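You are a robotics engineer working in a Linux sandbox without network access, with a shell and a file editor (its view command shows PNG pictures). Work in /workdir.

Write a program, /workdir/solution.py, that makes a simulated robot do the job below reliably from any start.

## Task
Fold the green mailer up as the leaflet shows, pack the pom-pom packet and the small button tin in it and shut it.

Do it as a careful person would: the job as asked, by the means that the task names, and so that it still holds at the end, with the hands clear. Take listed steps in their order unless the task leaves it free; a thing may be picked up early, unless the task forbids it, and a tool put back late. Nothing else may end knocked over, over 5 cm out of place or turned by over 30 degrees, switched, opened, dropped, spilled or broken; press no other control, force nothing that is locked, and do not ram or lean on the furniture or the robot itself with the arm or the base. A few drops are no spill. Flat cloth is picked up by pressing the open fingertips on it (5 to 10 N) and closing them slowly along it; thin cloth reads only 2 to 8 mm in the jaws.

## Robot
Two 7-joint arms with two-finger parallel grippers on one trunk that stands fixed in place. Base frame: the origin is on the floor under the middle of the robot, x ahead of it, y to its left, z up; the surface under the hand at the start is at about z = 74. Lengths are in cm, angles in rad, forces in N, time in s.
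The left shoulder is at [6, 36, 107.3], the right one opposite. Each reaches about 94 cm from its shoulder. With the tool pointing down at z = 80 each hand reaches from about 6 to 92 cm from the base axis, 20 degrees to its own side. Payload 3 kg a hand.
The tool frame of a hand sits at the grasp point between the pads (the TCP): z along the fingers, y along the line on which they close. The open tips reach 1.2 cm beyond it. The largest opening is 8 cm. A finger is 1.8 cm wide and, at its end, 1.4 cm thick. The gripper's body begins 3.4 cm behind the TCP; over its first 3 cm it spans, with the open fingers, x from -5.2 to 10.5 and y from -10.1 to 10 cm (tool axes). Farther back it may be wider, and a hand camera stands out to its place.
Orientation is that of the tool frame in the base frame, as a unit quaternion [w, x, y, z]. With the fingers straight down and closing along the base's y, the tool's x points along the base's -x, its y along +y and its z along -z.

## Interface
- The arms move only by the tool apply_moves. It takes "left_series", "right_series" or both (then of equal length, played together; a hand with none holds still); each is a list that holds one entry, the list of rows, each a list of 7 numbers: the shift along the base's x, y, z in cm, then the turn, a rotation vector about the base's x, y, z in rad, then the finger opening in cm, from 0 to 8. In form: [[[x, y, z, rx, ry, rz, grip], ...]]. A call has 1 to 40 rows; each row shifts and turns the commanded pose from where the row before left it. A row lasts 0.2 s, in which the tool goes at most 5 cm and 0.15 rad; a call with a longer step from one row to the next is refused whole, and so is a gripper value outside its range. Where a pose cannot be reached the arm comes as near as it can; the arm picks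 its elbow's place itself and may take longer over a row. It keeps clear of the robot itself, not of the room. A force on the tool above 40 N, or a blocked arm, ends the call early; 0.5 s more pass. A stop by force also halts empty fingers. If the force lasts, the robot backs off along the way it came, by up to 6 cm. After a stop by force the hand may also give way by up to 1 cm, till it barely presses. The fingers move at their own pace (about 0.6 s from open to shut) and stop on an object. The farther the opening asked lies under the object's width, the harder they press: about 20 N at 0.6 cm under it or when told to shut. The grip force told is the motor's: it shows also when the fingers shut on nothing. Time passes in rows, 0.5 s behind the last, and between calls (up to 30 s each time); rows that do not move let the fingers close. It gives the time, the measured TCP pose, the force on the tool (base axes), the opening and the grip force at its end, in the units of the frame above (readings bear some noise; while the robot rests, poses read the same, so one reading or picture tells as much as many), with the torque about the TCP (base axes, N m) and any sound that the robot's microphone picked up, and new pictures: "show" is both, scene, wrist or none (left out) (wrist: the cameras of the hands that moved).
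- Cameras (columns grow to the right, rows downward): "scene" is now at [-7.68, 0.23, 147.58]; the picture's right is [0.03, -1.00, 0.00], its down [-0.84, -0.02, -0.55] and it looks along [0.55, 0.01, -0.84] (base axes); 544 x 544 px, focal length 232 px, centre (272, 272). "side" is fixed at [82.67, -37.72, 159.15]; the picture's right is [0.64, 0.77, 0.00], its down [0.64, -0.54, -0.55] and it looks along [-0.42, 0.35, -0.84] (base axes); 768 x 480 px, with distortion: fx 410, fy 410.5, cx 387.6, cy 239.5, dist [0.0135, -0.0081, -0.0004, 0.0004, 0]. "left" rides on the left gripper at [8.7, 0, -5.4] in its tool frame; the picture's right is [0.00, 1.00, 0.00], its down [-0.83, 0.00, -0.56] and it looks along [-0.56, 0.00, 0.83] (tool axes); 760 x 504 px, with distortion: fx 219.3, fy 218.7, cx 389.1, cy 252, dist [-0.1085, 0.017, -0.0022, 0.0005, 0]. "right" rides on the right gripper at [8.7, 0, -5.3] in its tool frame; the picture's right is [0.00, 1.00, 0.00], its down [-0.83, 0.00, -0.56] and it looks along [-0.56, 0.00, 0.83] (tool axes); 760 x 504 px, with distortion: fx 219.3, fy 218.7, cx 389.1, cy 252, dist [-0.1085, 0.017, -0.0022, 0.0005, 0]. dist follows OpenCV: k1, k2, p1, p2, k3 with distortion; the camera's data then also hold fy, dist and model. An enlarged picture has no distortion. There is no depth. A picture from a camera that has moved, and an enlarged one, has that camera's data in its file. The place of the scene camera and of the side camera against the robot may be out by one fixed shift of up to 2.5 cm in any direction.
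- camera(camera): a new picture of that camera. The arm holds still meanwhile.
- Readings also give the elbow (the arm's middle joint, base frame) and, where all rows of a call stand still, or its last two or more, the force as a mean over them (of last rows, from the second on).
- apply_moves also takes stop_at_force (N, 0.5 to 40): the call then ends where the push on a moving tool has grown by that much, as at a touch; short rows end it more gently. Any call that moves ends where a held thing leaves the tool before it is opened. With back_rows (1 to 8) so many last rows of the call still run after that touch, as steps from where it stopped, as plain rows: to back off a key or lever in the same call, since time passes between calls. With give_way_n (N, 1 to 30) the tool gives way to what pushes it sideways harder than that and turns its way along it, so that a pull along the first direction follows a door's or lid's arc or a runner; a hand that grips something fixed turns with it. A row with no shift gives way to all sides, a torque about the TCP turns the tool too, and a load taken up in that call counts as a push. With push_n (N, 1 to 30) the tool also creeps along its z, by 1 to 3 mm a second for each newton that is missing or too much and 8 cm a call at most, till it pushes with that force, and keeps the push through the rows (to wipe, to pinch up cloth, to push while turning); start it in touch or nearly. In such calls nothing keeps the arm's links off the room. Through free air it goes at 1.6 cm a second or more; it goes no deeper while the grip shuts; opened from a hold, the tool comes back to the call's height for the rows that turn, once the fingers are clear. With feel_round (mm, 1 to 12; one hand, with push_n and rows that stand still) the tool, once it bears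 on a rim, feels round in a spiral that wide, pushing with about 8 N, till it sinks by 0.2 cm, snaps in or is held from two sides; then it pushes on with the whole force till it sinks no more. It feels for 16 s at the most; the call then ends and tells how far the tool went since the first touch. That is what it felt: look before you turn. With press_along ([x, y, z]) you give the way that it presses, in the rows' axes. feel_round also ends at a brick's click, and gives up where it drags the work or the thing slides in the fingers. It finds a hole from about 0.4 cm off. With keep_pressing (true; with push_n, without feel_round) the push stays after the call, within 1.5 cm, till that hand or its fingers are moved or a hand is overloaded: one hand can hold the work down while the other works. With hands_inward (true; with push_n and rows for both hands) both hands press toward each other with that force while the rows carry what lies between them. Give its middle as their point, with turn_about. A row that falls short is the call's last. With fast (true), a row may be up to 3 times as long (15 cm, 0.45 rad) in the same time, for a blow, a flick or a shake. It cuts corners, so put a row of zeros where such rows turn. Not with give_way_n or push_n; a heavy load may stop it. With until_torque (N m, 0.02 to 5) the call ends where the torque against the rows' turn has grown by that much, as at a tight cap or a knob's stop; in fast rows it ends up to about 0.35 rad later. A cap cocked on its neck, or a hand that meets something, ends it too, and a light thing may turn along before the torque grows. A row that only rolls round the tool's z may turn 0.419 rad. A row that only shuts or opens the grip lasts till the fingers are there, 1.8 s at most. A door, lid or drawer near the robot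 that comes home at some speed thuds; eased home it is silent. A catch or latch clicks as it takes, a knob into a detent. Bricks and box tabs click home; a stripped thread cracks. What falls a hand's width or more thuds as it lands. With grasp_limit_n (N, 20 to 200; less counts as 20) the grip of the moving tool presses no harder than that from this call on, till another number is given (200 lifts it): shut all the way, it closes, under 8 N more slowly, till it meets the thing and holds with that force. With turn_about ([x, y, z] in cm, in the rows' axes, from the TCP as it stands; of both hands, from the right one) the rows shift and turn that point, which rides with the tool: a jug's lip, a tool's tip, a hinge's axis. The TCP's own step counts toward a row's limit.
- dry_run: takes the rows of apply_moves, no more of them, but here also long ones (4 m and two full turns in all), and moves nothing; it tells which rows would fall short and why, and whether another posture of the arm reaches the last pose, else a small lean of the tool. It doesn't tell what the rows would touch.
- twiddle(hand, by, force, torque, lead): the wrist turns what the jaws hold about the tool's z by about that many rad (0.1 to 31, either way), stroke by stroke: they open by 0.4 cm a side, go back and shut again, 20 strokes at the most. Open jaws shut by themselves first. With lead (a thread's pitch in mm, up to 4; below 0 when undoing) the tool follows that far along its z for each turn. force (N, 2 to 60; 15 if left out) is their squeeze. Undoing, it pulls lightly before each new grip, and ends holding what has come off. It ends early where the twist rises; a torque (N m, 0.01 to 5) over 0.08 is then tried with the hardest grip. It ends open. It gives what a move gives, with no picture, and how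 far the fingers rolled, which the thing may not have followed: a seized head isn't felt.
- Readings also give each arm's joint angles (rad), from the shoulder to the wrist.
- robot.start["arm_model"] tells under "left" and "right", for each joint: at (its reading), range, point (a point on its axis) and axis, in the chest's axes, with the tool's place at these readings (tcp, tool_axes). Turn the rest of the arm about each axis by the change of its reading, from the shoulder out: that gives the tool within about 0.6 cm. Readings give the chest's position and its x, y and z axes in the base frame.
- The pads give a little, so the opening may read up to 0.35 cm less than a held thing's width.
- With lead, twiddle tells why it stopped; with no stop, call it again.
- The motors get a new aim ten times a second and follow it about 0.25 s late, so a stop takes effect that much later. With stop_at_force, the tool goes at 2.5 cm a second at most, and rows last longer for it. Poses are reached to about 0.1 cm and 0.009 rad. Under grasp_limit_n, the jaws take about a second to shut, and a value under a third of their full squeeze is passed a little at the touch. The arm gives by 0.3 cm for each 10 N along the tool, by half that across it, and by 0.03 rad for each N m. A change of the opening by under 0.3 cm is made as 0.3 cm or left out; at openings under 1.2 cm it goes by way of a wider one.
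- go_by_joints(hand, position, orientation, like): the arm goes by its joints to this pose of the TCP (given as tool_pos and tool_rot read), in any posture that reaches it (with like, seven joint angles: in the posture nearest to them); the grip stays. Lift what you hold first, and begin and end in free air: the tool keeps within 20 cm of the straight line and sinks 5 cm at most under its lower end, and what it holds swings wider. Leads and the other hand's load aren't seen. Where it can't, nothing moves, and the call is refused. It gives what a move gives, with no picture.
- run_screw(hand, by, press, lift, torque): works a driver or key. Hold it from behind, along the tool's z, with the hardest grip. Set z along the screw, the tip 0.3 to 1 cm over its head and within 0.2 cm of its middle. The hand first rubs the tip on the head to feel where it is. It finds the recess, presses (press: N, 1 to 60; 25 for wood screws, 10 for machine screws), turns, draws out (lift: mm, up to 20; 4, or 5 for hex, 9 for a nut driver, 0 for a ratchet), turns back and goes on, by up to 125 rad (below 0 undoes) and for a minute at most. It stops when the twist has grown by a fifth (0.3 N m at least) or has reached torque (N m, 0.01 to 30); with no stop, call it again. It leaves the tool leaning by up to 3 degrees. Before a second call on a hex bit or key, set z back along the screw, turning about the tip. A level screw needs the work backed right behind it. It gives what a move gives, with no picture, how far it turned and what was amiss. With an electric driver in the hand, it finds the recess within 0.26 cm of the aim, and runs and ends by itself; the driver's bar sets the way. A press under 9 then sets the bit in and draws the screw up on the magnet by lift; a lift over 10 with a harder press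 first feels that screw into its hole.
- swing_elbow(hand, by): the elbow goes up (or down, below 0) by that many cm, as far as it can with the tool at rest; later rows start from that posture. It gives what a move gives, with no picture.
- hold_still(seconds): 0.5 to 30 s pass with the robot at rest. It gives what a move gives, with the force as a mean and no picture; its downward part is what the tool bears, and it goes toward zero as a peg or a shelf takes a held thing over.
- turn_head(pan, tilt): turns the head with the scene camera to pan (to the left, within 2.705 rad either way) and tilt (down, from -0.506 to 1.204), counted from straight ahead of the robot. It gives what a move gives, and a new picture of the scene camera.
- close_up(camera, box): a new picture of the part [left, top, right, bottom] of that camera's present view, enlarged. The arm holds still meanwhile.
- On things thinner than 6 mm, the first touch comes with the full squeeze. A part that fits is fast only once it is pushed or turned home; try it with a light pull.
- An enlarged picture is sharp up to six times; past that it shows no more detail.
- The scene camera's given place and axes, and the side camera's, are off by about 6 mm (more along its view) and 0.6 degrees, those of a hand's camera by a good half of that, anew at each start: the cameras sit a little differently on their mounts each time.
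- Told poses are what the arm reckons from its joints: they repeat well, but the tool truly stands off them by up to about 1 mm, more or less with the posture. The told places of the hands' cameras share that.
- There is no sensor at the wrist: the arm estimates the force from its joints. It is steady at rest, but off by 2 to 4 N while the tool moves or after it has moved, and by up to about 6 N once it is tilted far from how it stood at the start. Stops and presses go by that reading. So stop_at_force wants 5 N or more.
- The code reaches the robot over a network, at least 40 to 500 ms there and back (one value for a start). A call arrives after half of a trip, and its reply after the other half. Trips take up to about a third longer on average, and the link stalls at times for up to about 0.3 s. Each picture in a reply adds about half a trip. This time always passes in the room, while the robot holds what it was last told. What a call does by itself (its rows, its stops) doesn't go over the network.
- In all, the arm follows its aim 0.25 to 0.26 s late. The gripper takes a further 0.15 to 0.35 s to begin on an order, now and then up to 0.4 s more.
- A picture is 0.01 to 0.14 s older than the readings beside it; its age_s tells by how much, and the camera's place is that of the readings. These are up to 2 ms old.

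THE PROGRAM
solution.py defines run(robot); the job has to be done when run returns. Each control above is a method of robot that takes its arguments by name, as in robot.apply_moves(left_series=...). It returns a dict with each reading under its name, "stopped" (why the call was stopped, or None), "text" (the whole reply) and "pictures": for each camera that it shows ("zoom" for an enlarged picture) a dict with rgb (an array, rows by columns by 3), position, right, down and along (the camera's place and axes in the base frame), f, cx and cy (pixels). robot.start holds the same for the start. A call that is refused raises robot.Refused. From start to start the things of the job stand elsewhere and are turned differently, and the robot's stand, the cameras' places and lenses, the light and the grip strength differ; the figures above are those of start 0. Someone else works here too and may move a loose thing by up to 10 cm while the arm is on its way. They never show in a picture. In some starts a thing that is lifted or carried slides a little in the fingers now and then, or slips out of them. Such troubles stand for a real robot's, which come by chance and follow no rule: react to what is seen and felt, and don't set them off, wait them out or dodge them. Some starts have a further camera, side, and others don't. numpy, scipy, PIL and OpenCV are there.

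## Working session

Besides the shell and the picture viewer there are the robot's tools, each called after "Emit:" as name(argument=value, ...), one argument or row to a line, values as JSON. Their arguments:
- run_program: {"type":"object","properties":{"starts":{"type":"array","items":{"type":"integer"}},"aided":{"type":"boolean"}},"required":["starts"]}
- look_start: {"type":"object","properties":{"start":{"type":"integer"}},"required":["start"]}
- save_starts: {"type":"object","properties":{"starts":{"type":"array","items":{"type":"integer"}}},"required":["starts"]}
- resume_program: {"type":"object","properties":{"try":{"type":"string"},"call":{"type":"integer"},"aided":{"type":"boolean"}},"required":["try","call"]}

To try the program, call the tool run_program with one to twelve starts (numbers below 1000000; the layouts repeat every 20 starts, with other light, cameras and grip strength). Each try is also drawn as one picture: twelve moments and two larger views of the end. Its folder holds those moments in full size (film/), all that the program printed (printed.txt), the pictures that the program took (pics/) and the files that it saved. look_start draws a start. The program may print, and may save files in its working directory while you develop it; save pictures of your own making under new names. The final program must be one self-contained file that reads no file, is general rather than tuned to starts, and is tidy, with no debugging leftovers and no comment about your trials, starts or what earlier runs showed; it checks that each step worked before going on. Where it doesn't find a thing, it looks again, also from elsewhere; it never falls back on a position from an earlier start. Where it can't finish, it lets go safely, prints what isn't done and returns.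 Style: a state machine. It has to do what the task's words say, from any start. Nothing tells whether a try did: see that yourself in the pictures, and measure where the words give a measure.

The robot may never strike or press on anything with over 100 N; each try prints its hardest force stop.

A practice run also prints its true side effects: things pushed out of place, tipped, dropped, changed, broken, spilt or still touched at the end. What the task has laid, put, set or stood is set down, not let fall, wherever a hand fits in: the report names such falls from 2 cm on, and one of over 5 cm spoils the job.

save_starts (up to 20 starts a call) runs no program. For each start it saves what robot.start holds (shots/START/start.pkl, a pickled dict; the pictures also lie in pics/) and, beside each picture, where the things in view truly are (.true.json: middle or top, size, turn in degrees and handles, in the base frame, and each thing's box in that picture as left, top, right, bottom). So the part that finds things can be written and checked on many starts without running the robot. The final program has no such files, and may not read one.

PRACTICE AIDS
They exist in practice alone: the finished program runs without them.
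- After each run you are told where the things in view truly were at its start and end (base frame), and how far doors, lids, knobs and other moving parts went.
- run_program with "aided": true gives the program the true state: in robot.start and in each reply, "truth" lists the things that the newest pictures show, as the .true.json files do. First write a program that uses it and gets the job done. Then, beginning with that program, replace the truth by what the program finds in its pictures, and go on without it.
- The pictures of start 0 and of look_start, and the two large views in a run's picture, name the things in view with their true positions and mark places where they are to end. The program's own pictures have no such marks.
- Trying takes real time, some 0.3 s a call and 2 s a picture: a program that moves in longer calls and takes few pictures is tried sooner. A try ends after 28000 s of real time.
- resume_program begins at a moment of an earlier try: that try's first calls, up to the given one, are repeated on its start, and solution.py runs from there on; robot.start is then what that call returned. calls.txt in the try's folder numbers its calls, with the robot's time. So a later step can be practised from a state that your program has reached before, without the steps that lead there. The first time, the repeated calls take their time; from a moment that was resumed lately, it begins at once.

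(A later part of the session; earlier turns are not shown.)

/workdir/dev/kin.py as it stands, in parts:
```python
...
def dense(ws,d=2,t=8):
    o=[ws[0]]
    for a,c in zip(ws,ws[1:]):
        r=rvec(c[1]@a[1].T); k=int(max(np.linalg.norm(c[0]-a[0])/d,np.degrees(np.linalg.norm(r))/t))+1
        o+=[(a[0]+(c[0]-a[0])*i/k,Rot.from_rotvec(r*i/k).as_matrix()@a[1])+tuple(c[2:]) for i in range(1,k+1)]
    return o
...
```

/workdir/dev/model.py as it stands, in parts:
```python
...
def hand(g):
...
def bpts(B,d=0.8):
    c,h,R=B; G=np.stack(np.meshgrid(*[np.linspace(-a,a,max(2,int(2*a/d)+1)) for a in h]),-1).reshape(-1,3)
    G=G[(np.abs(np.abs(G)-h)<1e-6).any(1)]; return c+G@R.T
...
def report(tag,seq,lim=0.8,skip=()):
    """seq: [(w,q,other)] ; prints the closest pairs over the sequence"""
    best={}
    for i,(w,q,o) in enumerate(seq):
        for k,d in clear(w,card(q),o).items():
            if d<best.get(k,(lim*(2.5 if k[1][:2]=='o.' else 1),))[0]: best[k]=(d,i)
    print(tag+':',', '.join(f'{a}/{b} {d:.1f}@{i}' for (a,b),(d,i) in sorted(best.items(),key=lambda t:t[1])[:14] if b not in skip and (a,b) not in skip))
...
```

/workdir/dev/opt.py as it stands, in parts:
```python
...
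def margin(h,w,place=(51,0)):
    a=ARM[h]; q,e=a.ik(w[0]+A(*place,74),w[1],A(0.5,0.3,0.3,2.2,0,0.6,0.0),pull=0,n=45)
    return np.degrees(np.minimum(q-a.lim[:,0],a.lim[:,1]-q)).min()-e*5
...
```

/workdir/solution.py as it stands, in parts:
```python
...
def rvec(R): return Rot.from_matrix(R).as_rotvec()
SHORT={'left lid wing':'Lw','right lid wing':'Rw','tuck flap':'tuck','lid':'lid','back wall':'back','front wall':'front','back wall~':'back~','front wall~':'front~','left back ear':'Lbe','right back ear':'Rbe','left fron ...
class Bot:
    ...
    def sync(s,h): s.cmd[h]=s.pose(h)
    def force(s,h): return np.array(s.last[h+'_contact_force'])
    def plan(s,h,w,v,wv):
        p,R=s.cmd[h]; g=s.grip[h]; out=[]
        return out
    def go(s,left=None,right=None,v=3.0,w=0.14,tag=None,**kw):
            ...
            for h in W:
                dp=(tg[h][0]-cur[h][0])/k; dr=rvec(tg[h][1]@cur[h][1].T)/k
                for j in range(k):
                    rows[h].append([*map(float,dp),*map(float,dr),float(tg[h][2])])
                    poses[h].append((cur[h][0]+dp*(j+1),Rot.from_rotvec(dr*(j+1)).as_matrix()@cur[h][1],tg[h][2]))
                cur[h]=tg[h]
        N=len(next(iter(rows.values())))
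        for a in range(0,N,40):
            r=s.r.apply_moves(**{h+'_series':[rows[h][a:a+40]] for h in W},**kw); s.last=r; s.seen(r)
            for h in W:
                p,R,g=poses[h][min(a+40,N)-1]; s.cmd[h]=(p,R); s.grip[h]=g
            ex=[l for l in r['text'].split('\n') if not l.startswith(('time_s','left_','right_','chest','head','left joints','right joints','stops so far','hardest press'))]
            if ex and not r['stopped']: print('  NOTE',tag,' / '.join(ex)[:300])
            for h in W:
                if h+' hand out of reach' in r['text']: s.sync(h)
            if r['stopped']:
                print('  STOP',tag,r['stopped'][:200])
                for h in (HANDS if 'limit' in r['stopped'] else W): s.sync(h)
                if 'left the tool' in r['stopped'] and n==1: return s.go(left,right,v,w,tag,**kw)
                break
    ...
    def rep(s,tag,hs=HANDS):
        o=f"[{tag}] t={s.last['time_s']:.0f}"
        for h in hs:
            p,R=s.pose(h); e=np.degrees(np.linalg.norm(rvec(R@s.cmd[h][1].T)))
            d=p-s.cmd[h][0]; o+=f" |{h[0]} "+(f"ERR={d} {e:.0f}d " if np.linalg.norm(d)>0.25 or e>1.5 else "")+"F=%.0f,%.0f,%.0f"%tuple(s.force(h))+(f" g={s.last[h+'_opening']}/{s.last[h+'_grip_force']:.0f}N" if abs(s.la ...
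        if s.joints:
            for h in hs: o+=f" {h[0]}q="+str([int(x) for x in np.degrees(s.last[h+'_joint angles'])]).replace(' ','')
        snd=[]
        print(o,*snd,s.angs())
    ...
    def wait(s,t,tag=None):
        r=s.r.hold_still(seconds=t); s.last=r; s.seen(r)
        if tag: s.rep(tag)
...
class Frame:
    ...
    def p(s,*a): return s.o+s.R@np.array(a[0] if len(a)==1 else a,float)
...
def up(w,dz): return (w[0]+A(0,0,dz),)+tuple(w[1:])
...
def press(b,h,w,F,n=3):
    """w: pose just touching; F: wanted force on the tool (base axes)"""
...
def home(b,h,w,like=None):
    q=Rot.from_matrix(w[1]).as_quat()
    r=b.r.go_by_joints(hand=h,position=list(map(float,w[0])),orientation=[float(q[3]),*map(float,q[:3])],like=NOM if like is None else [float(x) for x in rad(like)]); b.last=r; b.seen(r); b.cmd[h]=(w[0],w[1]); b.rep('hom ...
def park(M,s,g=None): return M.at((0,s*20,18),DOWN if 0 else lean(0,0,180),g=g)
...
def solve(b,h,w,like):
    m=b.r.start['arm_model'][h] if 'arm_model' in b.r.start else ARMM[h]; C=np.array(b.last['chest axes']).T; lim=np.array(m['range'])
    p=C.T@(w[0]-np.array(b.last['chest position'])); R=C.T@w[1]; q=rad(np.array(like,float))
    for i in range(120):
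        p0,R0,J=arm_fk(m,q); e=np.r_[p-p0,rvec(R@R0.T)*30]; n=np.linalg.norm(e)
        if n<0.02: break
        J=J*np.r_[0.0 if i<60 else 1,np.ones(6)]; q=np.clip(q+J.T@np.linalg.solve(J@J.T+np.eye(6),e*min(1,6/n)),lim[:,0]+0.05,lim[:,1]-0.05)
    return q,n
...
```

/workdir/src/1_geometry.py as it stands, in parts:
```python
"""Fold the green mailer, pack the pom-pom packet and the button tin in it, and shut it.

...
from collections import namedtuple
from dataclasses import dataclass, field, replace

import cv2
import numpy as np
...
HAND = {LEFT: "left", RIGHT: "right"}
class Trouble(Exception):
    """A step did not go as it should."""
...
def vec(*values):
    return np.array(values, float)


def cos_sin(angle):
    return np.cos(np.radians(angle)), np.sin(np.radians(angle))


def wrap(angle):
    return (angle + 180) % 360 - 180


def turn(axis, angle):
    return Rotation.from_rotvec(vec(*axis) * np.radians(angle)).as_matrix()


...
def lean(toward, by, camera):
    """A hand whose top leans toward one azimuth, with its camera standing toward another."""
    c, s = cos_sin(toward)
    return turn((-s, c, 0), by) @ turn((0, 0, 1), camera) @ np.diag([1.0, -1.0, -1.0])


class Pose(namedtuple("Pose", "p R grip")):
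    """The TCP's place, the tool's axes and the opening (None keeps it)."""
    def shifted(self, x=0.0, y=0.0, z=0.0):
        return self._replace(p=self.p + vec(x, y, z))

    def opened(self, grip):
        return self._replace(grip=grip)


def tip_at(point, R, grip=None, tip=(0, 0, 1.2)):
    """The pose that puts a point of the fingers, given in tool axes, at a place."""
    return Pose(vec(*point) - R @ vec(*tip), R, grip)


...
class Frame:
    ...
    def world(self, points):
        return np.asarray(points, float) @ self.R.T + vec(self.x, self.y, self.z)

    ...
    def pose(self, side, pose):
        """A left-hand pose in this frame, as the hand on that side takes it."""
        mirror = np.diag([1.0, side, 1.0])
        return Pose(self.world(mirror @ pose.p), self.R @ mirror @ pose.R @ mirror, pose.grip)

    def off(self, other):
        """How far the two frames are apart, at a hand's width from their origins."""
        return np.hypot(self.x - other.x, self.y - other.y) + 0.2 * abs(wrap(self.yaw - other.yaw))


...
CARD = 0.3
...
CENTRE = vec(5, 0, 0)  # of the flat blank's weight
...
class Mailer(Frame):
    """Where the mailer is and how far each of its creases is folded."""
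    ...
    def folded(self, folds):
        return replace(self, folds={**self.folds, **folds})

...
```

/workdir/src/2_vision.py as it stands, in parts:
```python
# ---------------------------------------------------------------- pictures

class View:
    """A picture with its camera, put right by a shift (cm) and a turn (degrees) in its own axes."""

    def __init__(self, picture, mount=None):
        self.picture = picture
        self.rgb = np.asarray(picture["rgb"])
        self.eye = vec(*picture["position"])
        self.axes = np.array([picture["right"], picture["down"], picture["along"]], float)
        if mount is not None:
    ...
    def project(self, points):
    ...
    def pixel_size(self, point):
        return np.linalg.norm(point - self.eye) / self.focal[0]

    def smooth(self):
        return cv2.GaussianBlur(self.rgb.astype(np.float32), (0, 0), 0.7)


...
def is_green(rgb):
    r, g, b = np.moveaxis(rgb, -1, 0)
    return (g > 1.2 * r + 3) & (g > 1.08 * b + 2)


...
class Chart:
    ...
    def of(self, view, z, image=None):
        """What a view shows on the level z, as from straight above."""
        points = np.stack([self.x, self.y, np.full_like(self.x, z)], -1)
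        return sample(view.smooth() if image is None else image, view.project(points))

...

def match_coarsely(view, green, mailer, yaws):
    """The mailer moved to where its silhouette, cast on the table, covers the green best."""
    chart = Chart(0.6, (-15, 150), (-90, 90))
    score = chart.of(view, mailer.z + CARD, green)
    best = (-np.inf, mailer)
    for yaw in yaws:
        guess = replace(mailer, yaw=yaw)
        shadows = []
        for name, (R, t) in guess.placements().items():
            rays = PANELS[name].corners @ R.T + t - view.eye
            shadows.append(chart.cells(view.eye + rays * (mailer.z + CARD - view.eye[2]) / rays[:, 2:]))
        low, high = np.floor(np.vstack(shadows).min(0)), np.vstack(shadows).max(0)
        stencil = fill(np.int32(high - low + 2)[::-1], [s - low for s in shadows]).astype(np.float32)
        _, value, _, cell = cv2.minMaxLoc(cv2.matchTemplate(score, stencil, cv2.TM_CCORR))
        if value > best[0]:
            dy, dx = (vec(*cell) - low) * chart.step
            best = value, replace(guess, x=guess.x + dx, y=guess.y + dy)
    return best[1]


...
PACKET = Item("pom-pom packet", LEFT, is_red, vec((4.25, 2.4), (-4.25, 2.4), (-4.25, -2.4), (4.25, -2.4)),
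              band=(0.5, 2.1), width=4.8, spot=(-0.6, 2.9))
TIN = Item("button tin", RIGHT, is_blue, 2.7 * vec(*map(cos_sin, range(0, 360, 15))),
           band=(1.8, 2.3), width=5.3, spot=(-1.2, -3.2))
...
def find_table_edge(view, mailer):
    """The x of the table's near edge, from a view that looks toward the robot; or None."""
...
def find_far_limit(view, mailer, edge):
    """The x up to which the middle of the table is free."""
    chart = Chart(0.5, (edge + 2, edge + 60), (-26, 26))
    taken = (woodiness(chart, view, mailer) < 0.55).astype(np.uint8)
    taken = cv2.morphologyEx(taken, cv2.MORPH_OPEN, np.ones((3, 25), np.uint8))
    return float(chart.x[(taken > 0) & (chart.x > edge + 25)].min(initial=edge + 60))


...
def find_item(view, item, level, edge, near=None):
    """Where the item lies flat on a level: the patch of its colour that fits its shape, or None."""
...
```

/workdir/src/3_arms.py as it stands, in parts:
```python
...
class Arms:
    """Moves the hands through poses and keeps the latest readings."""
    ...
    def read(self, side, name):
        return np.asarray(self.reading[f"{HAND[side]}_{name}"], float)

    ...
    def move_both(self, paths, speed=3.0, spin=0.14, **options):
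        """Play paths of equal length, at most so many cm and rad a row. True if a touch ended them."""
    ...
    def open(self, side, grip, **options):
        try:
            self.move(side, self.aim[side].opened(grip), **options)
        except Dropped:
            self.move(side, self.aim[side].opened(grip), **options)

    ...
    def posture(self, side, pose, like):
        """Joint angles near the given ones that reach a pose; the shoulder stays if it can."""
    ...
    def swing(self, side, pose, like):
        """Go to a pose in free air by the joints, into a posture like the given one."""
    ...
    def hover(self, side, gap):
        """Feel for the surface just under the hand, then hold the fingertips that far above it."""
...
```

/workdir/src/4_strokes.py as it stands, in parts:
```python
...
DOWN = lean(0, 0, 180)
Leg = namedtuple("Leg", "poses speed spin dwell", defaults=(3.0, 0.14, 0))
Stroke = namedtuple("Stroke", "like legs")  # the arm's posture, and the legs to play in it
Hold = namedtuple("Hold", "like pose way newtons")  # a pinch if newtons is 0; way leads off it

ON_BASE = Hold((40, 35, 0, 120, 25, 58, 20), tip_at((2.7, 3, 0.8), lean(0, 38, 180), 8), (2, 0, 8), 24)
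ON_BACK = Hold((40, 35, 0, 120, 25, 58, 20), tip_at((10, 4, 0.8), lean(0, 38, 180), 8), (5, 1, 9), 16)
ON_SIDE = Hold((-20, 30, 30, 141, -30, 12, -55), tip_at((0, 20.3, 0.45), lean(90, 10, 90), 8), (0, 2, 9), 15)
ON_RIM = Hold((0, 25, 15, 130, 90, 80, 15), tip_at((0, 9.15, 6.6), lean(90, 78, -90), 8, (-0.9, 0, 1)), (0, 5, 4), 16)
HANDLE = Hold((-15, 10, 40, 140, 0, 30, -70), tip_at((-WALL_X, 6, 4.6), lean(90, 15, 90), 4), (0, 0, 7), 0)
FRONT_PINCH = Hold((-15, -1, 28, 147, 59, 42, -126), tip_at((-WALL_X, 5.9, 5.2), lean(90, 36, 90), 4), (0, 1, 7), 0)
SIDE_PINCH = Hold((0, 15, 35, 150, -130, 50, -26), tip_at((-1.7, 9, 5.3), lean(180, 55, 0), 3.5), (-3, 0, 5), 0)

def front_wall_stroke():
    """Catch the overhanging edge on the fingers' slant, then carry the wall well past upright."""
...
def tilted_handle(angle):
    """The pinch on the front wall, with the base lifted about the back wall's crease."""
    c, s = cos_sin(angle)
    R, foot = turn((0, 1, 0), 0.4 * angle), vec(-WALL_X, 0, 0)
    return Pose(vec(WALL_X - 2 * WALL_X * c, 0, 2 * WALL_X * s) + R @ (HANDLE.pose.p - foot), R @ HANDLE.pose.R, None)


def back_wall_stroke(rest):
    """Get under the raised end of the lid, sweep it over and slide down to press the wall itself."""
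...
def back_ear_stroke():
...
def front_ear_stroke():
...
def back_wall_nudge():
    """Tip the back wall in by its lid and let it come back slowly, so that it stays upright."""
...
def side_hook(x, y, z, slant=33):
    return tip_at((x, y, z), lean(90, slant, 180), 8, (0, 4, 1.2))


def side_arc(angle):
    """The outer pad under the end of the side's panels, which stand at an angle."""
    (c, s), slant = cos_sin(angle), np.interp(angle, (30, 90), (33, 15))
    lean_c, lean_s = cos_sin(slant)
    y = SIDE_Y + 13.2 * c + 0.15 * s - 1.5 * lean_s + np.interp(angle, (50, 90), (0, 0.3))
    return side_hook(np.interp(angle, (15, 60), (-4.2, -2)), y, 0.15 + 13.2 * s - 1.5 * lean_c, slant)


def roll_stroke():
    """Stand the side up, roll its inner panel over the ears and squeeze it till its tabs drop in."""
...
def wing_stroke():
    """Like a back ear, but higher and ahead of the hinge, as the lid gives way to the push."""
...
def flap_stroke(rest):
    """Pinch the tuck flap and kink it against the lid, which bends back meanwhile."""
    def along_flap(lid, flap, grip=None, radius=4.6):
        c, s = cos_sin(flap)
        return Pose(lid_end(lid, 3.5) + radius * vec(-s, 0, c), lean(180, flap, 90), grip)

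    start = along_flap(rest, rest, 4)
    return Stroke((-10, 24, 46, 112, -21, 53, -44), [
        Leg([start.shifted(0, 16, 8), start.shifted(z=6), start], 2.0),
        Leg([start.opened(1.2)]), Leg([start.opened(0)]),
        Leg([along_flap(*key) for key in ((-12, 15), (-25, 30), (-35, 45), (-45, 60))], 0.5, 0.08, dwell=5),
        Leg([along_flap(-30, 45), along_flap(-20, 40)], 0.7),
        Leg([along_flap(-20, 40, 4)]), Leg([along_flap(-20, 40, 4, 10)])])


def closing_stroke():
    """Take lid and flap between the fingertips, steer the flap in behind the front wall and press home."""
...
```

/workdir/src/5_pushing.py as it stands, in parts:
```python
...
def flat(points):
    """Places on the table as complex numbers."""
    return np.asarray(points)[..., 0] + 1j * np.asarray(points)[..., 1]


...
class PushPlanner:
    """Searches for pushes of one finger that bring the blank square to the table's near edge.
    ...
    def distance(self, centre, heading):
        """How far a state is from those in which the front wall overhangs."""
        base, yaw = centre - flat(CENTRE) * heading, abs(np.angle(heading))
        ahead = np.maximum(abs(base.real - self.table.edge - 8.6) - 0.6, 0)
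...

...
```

```bash
cd /workdir; cat > src/6_cell.py <<'E'

# ---------------------------------------------------------------- looking and holding

class Workplace:
    """What is known of the table and the mailer, and the ways to look at it and to hold it."""

    def __init__(self, robot):
        self.robot, self.arms = robot, Arms(robot)
        self.table = Table(z=74.0, edge=None, far=None)
        self.mailer = self.scene = None
        self.mounts = {"scene": None, "left": None, "right": None}
        self.holds = {LEFT: None, RIGHT: None}

    def view(self, camera):
        return View(self.robot.camera(camera=camera)["pictures"][camera], self.mounts[camera])

    def zoom(self, point, reach):
        """The head's enlarged view of what lies within reach of a point."""
        scene = View(self.scene, self.mounts["scene"])
        half = min(reach / scene.pixel_size(point), min(scene.centre))
        u, v = np.clip(scene.project(point), half, vec(*scene.rgb.shape[1::-1]) - half)
        reply = self.robot.close_up(camera="scene", box=[int(u - half), int(v - half), int(u + half), int(v + half)])
        return View(reply["pictures"]["zoom"], self.mounts["scene"])

    def look(self, *creases, expected=None):
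        """Find the mailer again, and how far the given creases are folded."""
        guess = expected or self.mailer
        for reach, yaws in ((32, None), (45, range(-30, 31, 5)), (70, range(-180, 180, 5))):
            view = self.zoom(guess.world((5, 0, 4)), reach)
            start = guess if yaws is None else match_coarsely(view, guess, guess.yaw + np.array(yaws))
            found, _, share = fit_edges([view.picture], start, creases, self.mounts["scene"])
            if share > 0.6:
                self.mailer = found
                return view
        raise Trouble("the mailer isn't seen as it should look")

    def rest(self, side, R=None, grip=None):
        """Lift the hand and take it to its side of the table, out of the head's view of the mailer."""
        now, goal = self.arms.aim[side], vec(47, 28 * side, self.table.z + 24)
        rise = np.clip(self.table.z + 12 - now.p[2], 0, None)
        self.arms.move(side, now.shifted(z=rise), Pose(goal, now.R if R is None else R, grip), speed=4)

    def ready(self, side, pose, like):
        """Rest the hand, turned as for a pose and with its arm in the given posture."""
        self.rest(side, grip=pose.grip)
        self.arms.swing(side, self.arms.aim[side]._replace(R=pose.R), like)

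    def move(self, side, *path, **options):
        """Move through poses that are given for the left hand in the mailer's frame."""
        return self.arms.move(side, *(self.mailer.pose(side, pose) for pose in path), **options)

    def play(self, side, stroke):
        if stroke.like:
            self.ready(side, self.mailer.pose(side, stroke.legs[0].poses[0]), stroke.like)
        for leg in stroke.legs:
            try:
                self.move(side, *leg.poses, speed=leg.speed, spin=leg.spin)
            except Dropped:
                if len(leg.poses) > 1:
                    raise
                self.move(side, *leg.poses, speed=leg.speed, spin=leg.spin)
            if leg.dwell:
                self.arms.wait(leg.dwell)

    def hold(self, side, hold):
        """Take a hold on the mailer, unless the hand has it already."""
        if self.holds[side] is hold:
            return
        self.let_go(side)
        self.ready(side, self.mailer.pose(side, hold.pose), hold.like)
        for _ in range(3):
            aimed_at = self.mailer
            self.move(side, hold.pose.shifted(*hold.way).shifted(z=3))
            self.look()
            if self.mailer.off(aimed_at) < 1:
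                break
        self.holds[side] = hold
        if hold.newtons:
            self.move(side, hold.pose.shifted(*hold.way), hold.pose.shifted(z=2))
            self.arms.press(side, self.mailer.pose(side, hold.pose), hold.newtons)
            return
        sag = 0 if hold is SIDE_PINCH else -0.45
        self.move(side, hold.pose.shifted(*hold.way).shifted(sag), hold.pose.shifted(sag), speed=2)
        self.move(side, hold.pose.shifted(sag / 3).opened(hold.wall + 0.9))
        self.move(side, hold.pose.opened(0), grasp_limit_n=200)
        if abs(self.arms.read(side, "opening") - hold.wall) > 0.25:
            raise Trouble("the fingers didn't close on the wall")

    def let_go(self, side):
        hold, self.holds[side] = self.holds[side], None
        if hold is None:
            return
        if hold.newtons:
            self.arms.move(side, self.arms.pose(side).shifted(z=0.6).opened(None), speed=0.4)
        else:
            self.arms.open(side, 3)
        way = self.mailer.R @ (vec(*hold.way) * (1, side, 1))
        self.arms.move(side, self.arms.aim[side].shifted(*way))
        self.rest(side)

    def let_go_all(self):
        for side in HAND:
            self.let_go(side)

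    def drag(self, side, x):
        """Slide the mailer by its front wall to the middle of the table, square to the robot."""
        self.hold(side, HANDLE)
        start = self.mailer
        way = [replace(start, x=start.x + (x - start.x) * t, y=start.y * (1 - t), yaw=start.yaw * (1 - t))
               for t in np.linspace(0, 1, 9)]
        grasp = HANDLE.pose.opened(None)
        self.arms.move(side, *(place.pose(side, grasp).shifted(z=0.2) for place in way), way[-1].pose(side, grasp),
                       speed=1.5, spin=0.08)
        self.look(expected=way[-1])
E
cat > src/7_job.py <<'E'

# ---------------------------------------------------------------- the job

class Job(Workplace):
    """The state machine. Each state is a method that does one step and checks it."""

    def states(self):
        return [
            ("find the mailer", self.survey),
            ("make room", self.make_room),
            ("square the blank to the table's edge", self.square_blank),
            ("raise the front wall", self.raise_front_wall),
            ("loosen the back wall", self.loosen_back_wall),
            ("raise the back wall", self.raise_back_wall),
            ("bring the mailer within easy reach", self.centre_mailer),
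            *[(f"turn in the {HAND[side]} {end} ear", partial(self.turn_in_ear, side, end))
              for side in (RIGHT, LEFT) for end in ("back", "front")],
            *[(f"{verb} the {HAND[side]} side wall", partial(step, side))
              for side in (RIGHT, LEFT) for verb, step in (("raise", self.raise_side), ("lock", self.lock_side))],
            *[(f"pack the {item.name}", partial(self.pack, item)) for item in (PACKET, TIN)],
            *[(f"fold the {HAND[side]} wing", partial(self.fold_wing, side)) for side in (RIGHT, LEFT)],
            ("fold the tuck flap", self.fold_flap),
            ("shut the lid", self.shut_lid)]

    # ---- finding things

    def survey(self):
        """Find the blank and the table, and learn from them how the cameras sit."""
        for side in HAND:
            self.arms.move(side, Pose(vec(47, 42 * side, self.table.z + 30), DOWN, 8))
        self.scene = self.robot.turn_head(pan=0.0, tilt=0.97)["pictures"]["scene"]
        blank = match_coarsely(View(self.scene), Mailer(50, 0, self.table.z, 0), range(-180, 180, 5))
        middle, pictures = blank.world(CENTRE), []
        for camera, slant, reach in ((180, 0, 6), (90, 18, -2), (0, 0, 7)):
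            place = middle + vec(reach, 0, 26) @ turn((0, 0, 1), camera)
            self.arms.move(RIGHT, Pose(place, lean(180 - camera, slant, -camera), None), speed=4)
            pictures.append(self.view("right").picture)
        self.rest(RIGHT, lean(0, 0, -90))
        sights = [match_coarsely(View(picture), blank, blank.yaw + np.arange(-6, 7, 3)) for picture in pictures]
        blank, self.mounts["right"], share = fit_edges(pictures, sights[1], loose_mount=HAND_MOUNT)
        if share < 0.75:
            raise Trouble("the hand's camera doesn't see a flat blank")
        self.mounts["scene"] = None
        view = self.zoom(blank.world(CENTRE), 34)
        seen = match_coarsely(view, blank, blank.yaw + np.arange(-3, 4, 3))
        shift = np.r_[view.axes @ vec(blank.x - seen.x, blank.y - seen.y, 0), 0, 0, 0]
        _, self.mounts["scene"], share = fit_edges([view.picture], blank, (), shift, HEAD_MOUNT, move=False)
        edge = find_table_edge(View(pictures[-1], self.mounts["right"]), blank)
        if share < 0.75 or np.linalg.norm(self.mounts["scene"][:3]) > 5.5 or edge is None:
            raise Trouble("the cameras don't agree")
        self.mailer = blank
        self.table = Table(self.table.z, edge, find_far_limit(View(self.scene, self.mounts["scene"]), blank, edge))

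    def locate(self, item):
        """Where the item lies on the table, by the head's camera."""
        for y, reach in ((20 * item.side, 40), (0, 75)):
            view = self.zoom(vec(self.table.edge + 22, y, self.table.z), reach)
            place = find_item(view, item, self.table.z, self.table.edge)
            if place:
                return place
        raise Trouble(f"the {item.name} isn't seen")

    def make_room(self):
        self.things = [complex(p.x, p.y) for p in map(self.locate, (PACKET, TIN))]

    # ---- folding the tray

    def square_blank(self):
        planner = PushPlanner(self.table)
        for _ in range(24):
            self.look()
            if planner.distance(flat(self.mailer.world(CENTRE)), np.exp(1j * np.radians(self.mailer.yaw))) < 0.8:
                return
            push = planner.plan(self.mailer, self.things)
            if push is None:
                break
            self.push(push)
        raise Trouble("the blank can't be pushed to the table's edge")

    def push(self, push):
        side = LEFT if np.mean(push.track, 0)[1] > 0 else RIGHT
        R = lean(0, 0, side * ((side * push.normal + 60) % 180 + 30))
        track = [tip_at((x, y, self.table.z), R, 0) for x, y in push.track]
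        self.ready(side, Pose(None, lean(0, 0, 120 * side), 0), (0, 10, 10, 135, 0, 30, -45))
        self.arms.move(side, track[0].shifted(z=14), track[0].shifted(z=3), speed=4)
        self.arms.move(side, track[0].shifted(z=0.7), speed=1)
        self.arms.hover(side, 0.13)
        height = self.arms.aim[side].p[2] - track[0].p[2]
        self.arms.move(side, *(pose.shifted(z=height) for pose in track[1:]), speed=0.5, stop_at_force=9)
        away = -0.8 * vec(*cos_sin(push.normal), 0)
        self.arms.move(side, self.arms.aim[side].shifted(*away).shifted(z=0.4), speed=0.5)
        self.rest(side)
        self.look(expected=push.result)

    def raise_front_wall(self):
        self.hold(LEFT, ON_BASE)
        self.play(RIGHT, front_wall_stroke())
        self.rest(RIGHT)
        self.let_go(LEFT)
        self.look("front", expected=self.mailer.folded({"front": 82}))

    def loosen_back_wall(self):
        """Lift the base against the back wall, so that the lid stands off the table afterward."""
        self.drag(RIGHT, max(min(self.table.far - 32, 49), self.table.edge + 6.5))
        self.hold(LEFT, ON_BACK)
        self.move(RIGHT, *map(tilted_handle, range(0, 66, 5)), speed=1)
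        self.arms.wait(5)
        self.move(RIGHT, *map(tilted_handle, range(60, 34, -5)), speed=1)
        self.let_go(LEFT)
        self.move(RIGHT, *map(tilted_handle, range(30, -1, -5)), speed=1)
        self.look("back", expected=self.mailer.folded({"back": 25}))

    def raise_back_wall(self):
        self.hold(LEFT, ON_SIDE)
        self.let_go(RIGHT)
        self.look("back")
        self.play(RIGHT, back_wall_stroke(self.mailer.folds["back"]))
        self.rest(RIGHT)
        self.look("back", expected=self.mailer.folded({"back": 80}))

    def centre_mailer(self):
        self.let_go(LEFT)
        self.drag(RIGHT, max(np.clip(self.table.far - 24, 47, 51.5), self.table.edge + 9))
        self.let_go(RIGHT)

    def turn_in_ear(self, side, end):
        self.let_go(side)
        self.hold(-side, ON_SIDE)
        self.play(side, back_ear_stroke() if end == "back" else front_ear_stroke())
        self.rest(side)
        self.look(expected=self.mailer.folded({f"{HAND[side]} {end} ear": 88}))

    def raise_side(self, side):
        """Lift the mailer by its front wall, hook a fingertip under the side and swing it up."""
        self.let_go(side)
        self.hold(-side, FRONT_PINCH)
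        if side == RIGHT:
            self.play(side, back_wall_nudge())
        grasp, put = self.arms.aim[-side], partial(self.mailer.pose, side)
        self.play(side, Stroke((0, 25, 20, 135, 75, 40, -55), [Leg([side_hook(-4.2, 24.5, 6)])]))
        self.arms.move_both({side: [put(side_hook(-4.2, 24, 1.15))], -side: [grasp.shifted(z=3 if side == RIGHT else 2.2)]}, 1)
        self.move(side, side_hook(-4.2, 21.6, 1.15), speed=0.4)
        self.arms.move_both({side: [put(side_hook(-4.2, 21.4, 1.3)), put(side_arc(15))],
                             -side: [grasp.shifted(z=0.3), grasp.shifted(z=-0.2)]}, 0.4)
        self.play(side, Stroke(None, [Leg([*map(side_arc, range(20, 91, 5))], 0.8, dwell=4),
                                      Leg([*map(side_arc, range(85, 44, -10)), side_arc(45).shifted(0, 1, 5)], 1.5)]))
        self.look(expected=self.mailer.folded({f"{HAND[side]} outer": 48}))

    def lock_side(self, side):
        self.play(side, roll_stroke())
        self.arms.open(side, 3)
        self.arms.move(side, self.arms.aim[side].shifted(-1, 0, 9))
        self.rest(side)
        name = HAND[side]
        self.look(expected=self.mailer.folded({f"{name} outer": 90, f"{name} top": 85, f"{name} inner": 95, "front": 88, "back": 88}))

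    def pack(self, item):
        raise Trouble("not yet")

    def fold_wing(self, side):
        self.let_go(side)
        self.hold(-side, SIDE_PINCH)
        self.play(side, wing_stroke())
        self.rest(side)
        self.look("lid", expected=self.mailer.folded({f"{HAND[side]} wing": 90}))

    def fold_flap(self):
        self.play(LEFT, flap_stroke(self.mailer.folds["lid"] + self.mailer.folds["back"] - 90))
        self.rest(LEFT)
        self.look("lid", expected=self.mailer.folded({"lid": -20, "flap": 60}))

    def shut_lid(self):
        self.hold(RIGHT, ON_RIM)
        self.play(LEFT, closing_stroke())
        self.rest(LEFT)
        self.let_go(RIGHT)
        self.look(expected=self.mailer.folded({"lid": 90, "flap": 90}))


def run(robot):
    job = Job(robot)
    for name, state in job.states():
        state()
E
python3 - <<'E'
import re
def sub(f,a,b):
    s=open(f).read(); assert a in s,(f,a); open(f,'w').write(s.replace(a,b))
sub('src/1_geometry.py','from dataclasses import dataclass, field, replace\n','from dataclasses import dataclass, field, replace\nfrom functools import partial\n')
sub('src/2_vision.py','def match_coarsely(view, green, mailer, yaws):','def match_coarsely(view, mailer, yaws):')
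sub('src/2_vision.py','score = chart.of(view, mailer.z + CARD, green)','score = chart.of(view, mailer.z + CARD, np.where(is_green(view.smooth()), 1, -1).astype(np.float32))')
sub('src/2_vision.py','class View:','HEAD_MOUNT, HAND_MOUNT = vec(2, 2, 2, 0.7, 0.7, 0.7), vec(0.35, 0.35, 1, 0.35, 0.35, 0.35)  # how far off they may sit\n\n\nclass View:')
sub('src/4_strokes.py','"like pose way newtons")  # a pinch if newtons is 0; way leads off it','"like pose way newtons wall", defaults=(0, CARD))  # a press, or a pinch on a wall')
sub('src/4_strokes.py','(0, 0, 7), 0)','(0, 0, 7))'); sub('src/4_strokes.py','(0, 1, 7), 0)','(0, 1, 7))'); sub('src/4_strokes.py','(-3, 0, 5), 0)','(-3, 0, 5), wall=0.95)')
E
cat > dev/harness.py <<'E'


# ======================= dev harness (not part of the final program)
import pickle as _pk, base64 as _b64, traceback as _tb, time as _time, builtins as _bi
np.set_printoptions(precision=2, suppress=True, linewidth=200)
_LOG = open('log.txt', 'w')
def print(*a): _LOG.write(' '.join(map(str, a)) + '\n'); _LOG.flush()
_SH = {'left lid wing':'Lw','right lid wing':'Rw','tuck flap':'flap','lid':'lid','back wall':'back','front wall':'front','left back ear':'Lbe','right back ear':'Rbe','left front ear':'Lfe','right front ear':'Rfe','left outer wall':'Lo','right outer wall':'Ro','left wall top':'Lt','right wall top':'Rt','left inner wall':'Li','right inner wall':'Ri'}
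class _Proxy:
    def __init__(s, r, n): s._r = r; s.start = r.start; s.Refused = r.Refused; s.n = n; s.T = {}; s.fresh = {}; s.t = 0; s.maxf = 0; s.margin = (999,); s.pics = 0
    def __getattr__(s, k):
        def f(**kw):
            o = getattr(s._r, k)(**kw); s.n += 1; s.t = o.get('time_s', s.t)
            if o.get('truth'): s.fresh = {t['name']: t for t in o['truth']}; s.T.update(s.fresh)
            if o.get('pictures'): s.pic = o['pictures']
            ex = [l for l in o['text'].split('\n') if not l.startswith(('time_s', 'left_', 'right_', 'chest', 'head', 'stops so far', 'hardest press'))]
            if k in ('apply_moves', 'go_by_joints', 'hold_still'):
                if o['stopped'] and 'as was asked' not in o['stopped']: print(f'  #{s.n} STOP', o['stopped'][:110])
                elif ex and not o['stopped']: print(f'  #{s.n} NOTE', ' / '.join(ex)[:200])
                for h in ('left', 'right'):
                    q = np.array(o[h + '_joint angles']); lim = np.array(_MODEL[h]['range']); m = np.degrees(np.minimum(q - lim[:, 0], lim[:, 1] - q))
                    s.margin = min(s.margin, (int(m.min()), h[0] + str(m.argmin() + 1)))
                    if h + '_series' in kw: s.maxf = max(s.maxf, np.linalg.norm(o[h + '_contact_force']))
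                if VERBOSE: print(f'   #{s.n} {k[:5]}', *[f"{h[0]} {np.array(o[h+'_tool_pos'])} F{np.round(o[h+'_contact_force']).astype(int)} g{o[h+'_opening']} q{str(np.degrees(o[h+'_joint angles']).astype(int).tolist()).replace(' ','')}" for h in ('left', 'right') if h + '_series' in kw or kw.get('hand') == h])
            return o
        return f
VERBOSE = False; LOOKS = False; STATE = None; UNTIL = None; SNAP = True; _MODEL = None
def _angles(P, T=None):
    T = T or P.fresh
    return ' '.join(f"{k}={T['green mailer '+n]['now']:.0f}" for n, k in _SH.items() if 'green mailer ' + n in T and abs(T['green mailer ' + n]['now']) > 1.5)
def _cmp(job):
    P = job.robot; M = job.mailer; m = P.T.get('green mailer')
    o = f'({M.x:.1f},{M.y:.1f},{M.yaw:.1f})' if M else ''
    if m and M: o += f" err({M.x-m['centre'][0]:.1f},{M.y-m['centre'][1]:.1f},{wrap(M.yaw-m['yaw']-90):.1f})" + (f" tilt{m['tilt']}" if m['tilt'] else '')
    return o
_fit = fit_edges
def fit_edges(*a, **k):
    o = _fit(*a, **k); fit_edges.share = o[2]; return o
_look = Workplace.look
def _look2(self, *a, **k):
    try: return _look(self, *a, **k)
    finally:
        if LOOKS or fit_edges.share < 0.6: print(f'    #{self.robot.n} look', _cmp(self), f'q{fit_edges.share:.2f}', *[f'{c}~{self.mailer.folds.get(c,0):.0f}' for c in a])
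        if SNAP and self.robot.T: _SNAPS.append((self.robot.n, self.robot.pic.get('zoom'), self.mounts['scene'], vars(self.mailer), dict(self.robot.fresh), _CUR[0]))
Workplace.look = _look2
_SNAPS = []; _CUR = ['']
_states = Job.states
def _enc(v):
    if isinstance(v, (Frame,)): return ('@', type(v).__name__, vars(v))
    if isinstance(v, Hold): return ('@', 'G', [k for k, g in globals().items() if g is v][0])
    if isinstance(v, (Pose, Table)): return ('@', type(v).__name__, v._asdict())
    if isinstance(v, dict): return {k: (np.zeros((544, 544, 3), np.uint8) if k == 'rgb' else _enc(x)) for k, x in v.items()}
    return v
def _dec(v):
    if isinstance(v, tuple) and v[:1] == ('@',): return globals()[v[2]] if v[1] == 'G' else globals()[v[1]](**v[2])
    if isinstance(v, dict): return {k: _dec(x) for k, x in v.items()}
    return v
def _states2(self):
    import zlib
    S = _states(self); out = []
    for i, (name, f) in enumerate(S):
        def g(i=i, name=name, f=f):
            P = self.robot; _CUR[0] = name; n0 = P.n; P.maxf = 0; P.margin = (999,)
            if UNTIL is not None and i > UNTIL: raise SystemExit
            if i < _FIRST[0]: return
            _FIRST[0] = 0
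            d = {k: v for k, v in vars(self).items() if k not in ('robot', 'arms')}
            open(f'state_{i}_{n0}.txt', 'w').write(_b64.b64encode(zlib.compress(_pk.dumps((i, n0, _enc(d), _enc(self.arms.aim), _MODEL)))).decode())
            try: return f()
            except Exception as e:
                print('  !!', type(e).__name__, str(e)[:120], *[f'{t.name}:{t.lineno}' for t in _tb.extract_tb(e.__traceback__)[1:]][-4:]); raise
            finally: print(f'{i} [{n0}] {name[:26]} t={P.t:.0f} F{P.maxf:.0f} m{P.margin[0]}{"".join(P.margin[1:])}', _cmp(self), _angles(P), self.table if i == 0 else '')
        out.append((name, g))
    return out
Job.states = _states2
_FIRST = [0]
_init = Workplace.__init__
def _init2(self, robot):
    global _MODEL
    import zlib
    if STATE:
        i, n, d, aim, _MODEL = _pk.loads(zlib.decompress(_b64.b64decode(STATE))); robot.start['arm_model'] = _MODEL
        _init(self, _Proxy(robot, n)); vars(self).update(_dec(d)); self.arms.aim = _dec(aim); _FIRST[0] = i
    else:
        _MODEL = robot.start['arm_model']; _init(self, _Proxy(robot, 0))
Workplace.__init__ = _init2
_run = run
def run(robot):
    try: _run(robot)
    except (SystemExit, Trouble): pass
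    except Exception: print(_tb.format_exc()[-900:])
    finally:
        if _SNAPS: _pk.dump(_SNAPS, open('snaps.pkl', 'wb'))
E
cat > dev/build.sh <<'E'
#!/bin/bash
# dev/build.sh [final | RUN:STATE] ['python settings']
cd /workdir; cat src/[1-9]*.py > solution.py
if [ "$1" != final ]; then
  cat dev/harness.py >> solution.py
  if [ -n "$1" ] && [ "$1" != - ]; then f=$(ls runs/${1%:*}*/state_${1#*:}_*.txt | sort -V | head -1); echo "STATE='$(cat $f)'" >> solution.py; echo $f; fi
  echo "$2" >> solution.py
fi
python3 -m py_compile solution.py
E
cat > dev/logs.sh <<'E'
#!/bin/bash
n=${1:-$(ls /workdir/runs | tail -1 | cut -c1-3)}; for d in /workdir/runs/${n}_*; do echo "== $(basename $d)"; sed -E 's/out of reach, approached as far as the arm can/OOR/; s/ \(the readings are from after the stop\)//; s/; the commanded pose.*//; s/np.float64//g; s/([0-9]\.[0-9][0-9])[0-9]+/\1/g' $d/log.txt | cut -c1-220; done
E
chmod +x dev/*.sh; dev/build.sh - 'LOOKS=True; UNTIL=3'
```

```text
(no output)
```

Emit:
run_program(
  starts=[15],
  aided=true,
)

```text
start 15: the program ran to its end; ended at 117 s after 64 calls; force stops 0; side effects: none; picture: runs/051_start15/film.png
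truly, at the start (base frame, cm): green mailer middle [48.0, -5.0, 74.1], turned -71.0 degrees; pom-pom packet middle [48.7, 37.9, 74.9], turned 66.0 degrees; green mailer inside top [48.4, -4.8, 74.3], turned -71.0 degrees; small button tin middle [53.1, -38.1, 74.9], turned -72.0 degrees; green mailer left lid wing middle [61.1, 10.7, 74.1], turned to 0.0 degrees (shut 90.0, open 0.0); end board middle [55.5, 50.3, 79.1], turned -90.0 degrees; green mailer right inner wall middle [54.4, -23.3, 74.1], turned to 0.0 degrees (shut 90.0, open 0.0); green mailer left back ear middle [52.5, 8.7, 74.1], turned to 0.0 degrees (shut 90.0, open 0.0); green mailer right wall top middle [53.3, -20.1, 74.1], turned to 0.0 degrees (shut 90.0, open 0.0); green mailer right outer wall middle [52.1, -16.8, 74.1], turned to -0.0 degrees (shut 90.0, open 0.0); green mailer right front ear middle [43.6, -18.7, 74.1], turned to -0.0 degrees (shut 90.0, open 0.0); green mailer left inner wall middle [41.7, 13.4, 74.1], turned to 0.0 degrees (shut 90.0, open 0.0); green mailer left wall top middle [42.8, 10.1, 74.1], turned to 0.0 degrees (shut 90.0, open 0.0); green mailer right back ear middle [60.0, -13.0, 74.1], turned to 0.0 degrees (shut 90.0, open 0.0); green mailer left outer wall middle [43.9, 6.8, 74.1], turned to -0.0 degrees (shut 90.0, open 0.0); green mailer tuck flap middle [72.3, 3.5, 74.1], turned to -0.0 degrees (shut 90.0, open 0.0)
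truly, at the end (base frame, cm): green mailer middle [41.8, -2.3, 74.2], turned -89.0 degrees; pom-pom packet middle [48.7, 37.9, 74.9], turned 66.0 degrees; green mailer inside top [42.2, -2.2, 74.3], turned -89.0 degrees; small button tin middle [53.1, -38.1, 74.9], turned -72.0 degrees; green mailer right inner wall middle [42.2, -21.7, 74.2], turned to 0.1 degrees (shut 90.0, open 0.0); green mailer right wall top middle [42.1, -18.2, 74.2], turned to -0.0 degrees (shut 90.0, open 0.0); green mailer left inner wall middle [41.5, 17.2, 74.2], turned to -0.0 degrees (shut 90.0, open 0.0); green mailer right front ear middle [36.0, -13.9, 77.1], turned to -0.9 degrees (shut 90.0, open 0.0); green mailer right outer wall middle [42.1, -14.8, 74.2], turned to 0.0 degrees (shut 90.0, open 0.0); green mailer right back ear middle [50.7, -13.6, 74.2], turned to 0.0 degrees (shut 90.0, open 0.0); green mailer left wall top middle [41.5, 13.7, 74.2], turned to -0.0 degrees (shut 90.0, open 0.0); green mailer left outer wall middle [41.6, 10.2, 74.2], turned to 0.0 degrees (shut 90.0, open 0.0); green mailer left front ear middle [35.6, 9.1, 77.1], turned to -0.9 degrees (shut 90.0, open 0.0); green mailer left back ear middle [50.3, 9.4, 74.2], turned to 0.1 degrees (shut 90.0, open 0.0); end board middle [55.5, 50.3, 79.1], turned -90.0 degrees; green mailer right lid wing middle [59.5, -12.4, 74.2], turned to -0.0 degrees (shut 90.0, open 0.0)
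truly, parts that move: green mailer left lid wing turns from 90 (shut) to 0 (open) degrees: 0 at the start, 0 to 0 on the way, 0 at the end; green mailer right inner wall turns from 90 (shut) to 0 (open) degrees: 0 at the start, 0 to 0.1 on the way, 0.1 at the end; green mailer left back ear turns from 90 (shut) to 0 (open) degrees: 0 at the start, 0 to 0.1 on the way, 0.1 at the end; green mailer right wall top turns from 90 (shut) to 0 (open) degrees: 0 at the start, 0 to 0 on the way, -0 at the end; green mailer right outer wall turns from 90 (shut) to 0 (open) degrees: -0 at the start, -0 to -0 on the way, 0 at the end; green mailer right front ear turns from 90 (shut) to 0 (open) degrees: -0 at the start, -14.8 to -0 on the way, -0.9 at the end; green mailer left inner wall turns from 90 (shut) to 0 (open) degrees: 0 at the start, 0 to 0 on the way, -0 at the end; green mailer left wall top turns from 90 (shut) to 0 (open) degrees: 0 at the start, 0 to 0 on the way, -0 at the end
```

```bash
cd /workdir; dev/logs.sh
```

```text
== 051_start15
  #1 NOTE left joints allow a turn about the tool's z of: [4.36, -2.96]
  #2 NOTE right joints allow a turn about the tool's z of: [2.26, -4.36]
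  #4 NOTE right joints allow a turn about the tool's z of: [1.39, -4.18]
  #6 NOTE right joints allow a turn about the tool's z of: [2.79, -3.31]
  #8 NOTE right joints allow a turn about the tool's z of: [4.71, -1.57]
  #10 NOTE right joints allow a turn about the tool's z of: [4.18, -2.26]
0 [0] find the mailer t=18 F2 m24r4 (47.9,-4.9,18.9) err(-0.1,0.1,-0.1)  Table(z=74.0, edge=32.99, far=80.49)
1 [11] make room t=18 F0 m999 (47.9,-4.9,18.9) err(-0.1,0.1,-0.1)  
    #14 look (47.8,-4.9,18.8) err(-0.2,0.1,-0.2) q1.00
  #15 NOTE right joints allow a turn about the tool's z of: [4.18, -2.26]
  #17 NOTE right joints allow a turn about the tool's z of: [4.18, -2.96]
  #18 NOTE right joints allow a turn about the tool's z of: [4.18, -2.96]
  #20 NOTE right joints allow a turn about the tool's z of: [4.18, -2.96]
  #21 NOTE right joints allow a turn about the tool's z of: [4.18, -2.96]
  #22 NOTE right joints allow a turn about the tool's z of: [4.18, -2.96]
  #23 NOTE right joints allow a turn about the tool's z of: [4.18, -2.96]
  #24 NOTE right joints allow a turn about the tool's z of: [4.18, -2.96]
  #25 NOTE right joints allow a turn about the tool's z of: [4.18, -2.96]
  #26 NOTE right joints allow a turn about the tool's z of: [4.36, -2.09]
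    #27 look (44.2,-3.6,2.5) err(-0.2,0.1,-0.5) q1.00
    #28 look (44.2,-3.6,2.5) err(-0.2,0.1,-0.5) q1.00
  #29 NOTE right joints allow a turn about the tool's z of: [4.36, -2.09]
  #31 NOTE right joints allow a turn about the tool's z of: [3.49, -3.31]
  #32 NOTE right joints allow a turn about the tool's z of: [3.49, -3.31]
  #34 NOTE right joints allow a turn about the tool's z of: [3.49, -3.31]
  #35 NOTE right joints allow a turn about the tool's z of: [3.49, -3.31]
  #36 NOTE right joints allow a turn about the tool's z of: [3.49, -3.31]
  #37 NOTE right joints allow a turn about the tool's z of: [3.49, -3.31]
  #38 NOTE right joints allow a turn about the tool's z of: [3.84, -2.61]
    #39 look (41.6,-2.1,0.4) err(-0.2,0.2,-0.6) q1.00
    #40 look (41.6,-2.2,0.4) err(-0.2,0.1,-0.6) q1.00
2 [13] square the blank to the ta t=64 F3 m24r4 (41.6,-2.2,0.4) err(-0.2,0.1,-0.6)  
  #41 NOTE left joints allow a turn about the tool's z of: [4.01, -2.61]
  #43 NOTE left joints allow a turn about the tool's z of: [4.18, -1.92]
    #44 look (41.6,-2.1,0.4) err(-0.2,0.2,-0.6) q0.84
  #45 NOTE left joints allow a turn about the tool's z of: [4.88, -1.92]
  #46 NOTE left joints allow a turn about the tool's z of: [4.88, -1.92]
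  #48 NOTE left joints allow a turn about the tool's z of: [4.88, -1.92]
  #49 NOTE left joints allow a turn about the tool's z of: [4.88, -1.92]
  #50 NOTE left joints allow a turn about the tool's z of: [4.88, -1.92]
  #51 NOTE left joints allow a turn about the tool's z of: [4.88, -2.09]
  #52 NOTE right joints allow a turn about the tool's z of: [3.84, -2.61]
  #54 NOTE right joints allow a turn about the tool's z of: [2.61, -3.14]
  #55 NOTE right joints allow a turn about the tool's z of: [1.22, -1.04]
  #56 NOTE right joints allow a turn about the tool's z of: [2.79, -3.14]
  #57 NOTE right joints allow a turn about the tool's z of: [2.96, -2.96]
  #59 NOTE right joints allow a turn about the tool's z of: [2.79, -2.79]
  #60 NOTE right joints allow a turn about the tool's z of: [5.93, -1.57]
  #61 NOTE left joints allow a turn about the tool's z of: [4.88, -1.92]
  #62 NOTE left joints allow a turn about the tool's z of: [4.88, -1.92]
  #63 NOTE left joints allow a turn about the tool's z of: [3.66, -1.92]
    #64 look (41.7,-2.2,0.8) err(-0.1,0.1,-0.2) q1.00 front~149
3 [40] raise the front wall t=117 F25 m9r4 (41.7,-2.2,0.8) err(-0.1,0.1,-0.2)  
```

```bash
cd /workdir; python3 - <<'E'
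def sub(f,a,b):
    s=open(f).read(); assert a in s,(f,a); open(f,'w').write(s.replace(a,b))
sub('dev/harness.py',"'stops so far', 'hardest press'","'stops so far', 'hardest press', 'left joints', 'right joints'")
sub('dev/harness.py',"    T = T or P.fresh\n","""    T = dict(T or P.fresh); m = P.T.get('green mailer')
    for k, e, sg in (('back wall', 'back ear', 1), ('front wall', 'front ear', -1)):
        ax = [np.array(T[n]['axis']) * np.sign(T[n]['axis'][2]) for n in ('green mailer left ' + e, 'green mailer right ' + e) if n in T]
        if ax and 'green mailer ' + k not in T and abs(ax[0][2]) > 0.1 and m:
            c, sn = cos_sin(m['yaw'] + 90); T['green mailer ' + k] = {'now': np.degrees(np.arctan2(ax[0][2], sg * (ax[0][0] * c + ax[0][1] * sn)))}
""")
sub('src/7_job.py','self.look("front", expected','self.look(expected')
E
cat > /tmp/t2.py <<'E'
import glob,sys
import model as mo
exec(''.join(open(f).read() for f in sorted(glob.glob('/workdir/src/[1-5]*.py'))))
def poses(st):
    o=[];g=8
    for l in st.legs:
        for p in l.poses: g=g if p.grip is None else p.grip; o.append((p.p,p.R,g))
    return o
import kin
S={'side':[(ON_SIDE.pose.p,ON_SIDE.pose.R,8)],'be':poses(back_ear_stroke()),'fe':poses(front_ear_stroke()),'hook':[tuple(side_hook(-4.2,24.5,6)),tuple(side_hook(-4.2,24,1.15)),tuple(side_hook(-4.2,21.4,1.15))]+[tuple(side_arc(a)) for a in (15,30,50)],'roll':poses(roll_stroke()),'wing':poses(wing_stroke()),'rim':[tuple(ON_RIM.pose)]}
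for k,ws in S.items():
    P=np.vstack([mo.bpts(B)@w[1].T+w[0] for w in (kin.dense(ws) if len(ws)>1 else ws) for B in mo.hand(w[2]).values()])
    L=P[P[:,2]<2.9]; H=P[P[:,2]<9.5]
    print(k,'low',(L.min(0)[:2].round(1),L.max(0)[:2].round(1)) if len(L) else None,'ymax below 9.5',H[:,1].max().round(1) if len(H) else None)
H=(ON_BASE.pose.p*(1,-1,1),ON_BASE.pose.R,8)
ws=poses(front_wall_stroke()); mo.report('front',[(w,{},H) for w in ws],skip=('front','table'))
E
dev/py /tmp/t2.py
```

```text
side low (array([-5.9, 19.4]), array([ 5.9, 21.6])) ymax below 9.5 32.0
be low (array([-4.8, 10.6]), array([10.2, 26.6])) ymax below 9.5 32.1
fe low (array([-12.3,   6.9]), array([ 1.4, 21.5])) ymax below 9.5 25.5
hook low (array([-6.4, 21.3]), array([-2. , 32.1])) ymax below 9.5 35.6
roll low (array([-2.6,  5.7]), array([-0.8, 11. ])) ymax below 9.5 28.8
wing low None ymax below 9.5 None
rim low (array([ 4.4, 22.7]), array([ 5.6, 26. ])) ymax below 9.5 36.3
front: body2/o.cam 1.0@23, body/o.cam 1.9@22
```

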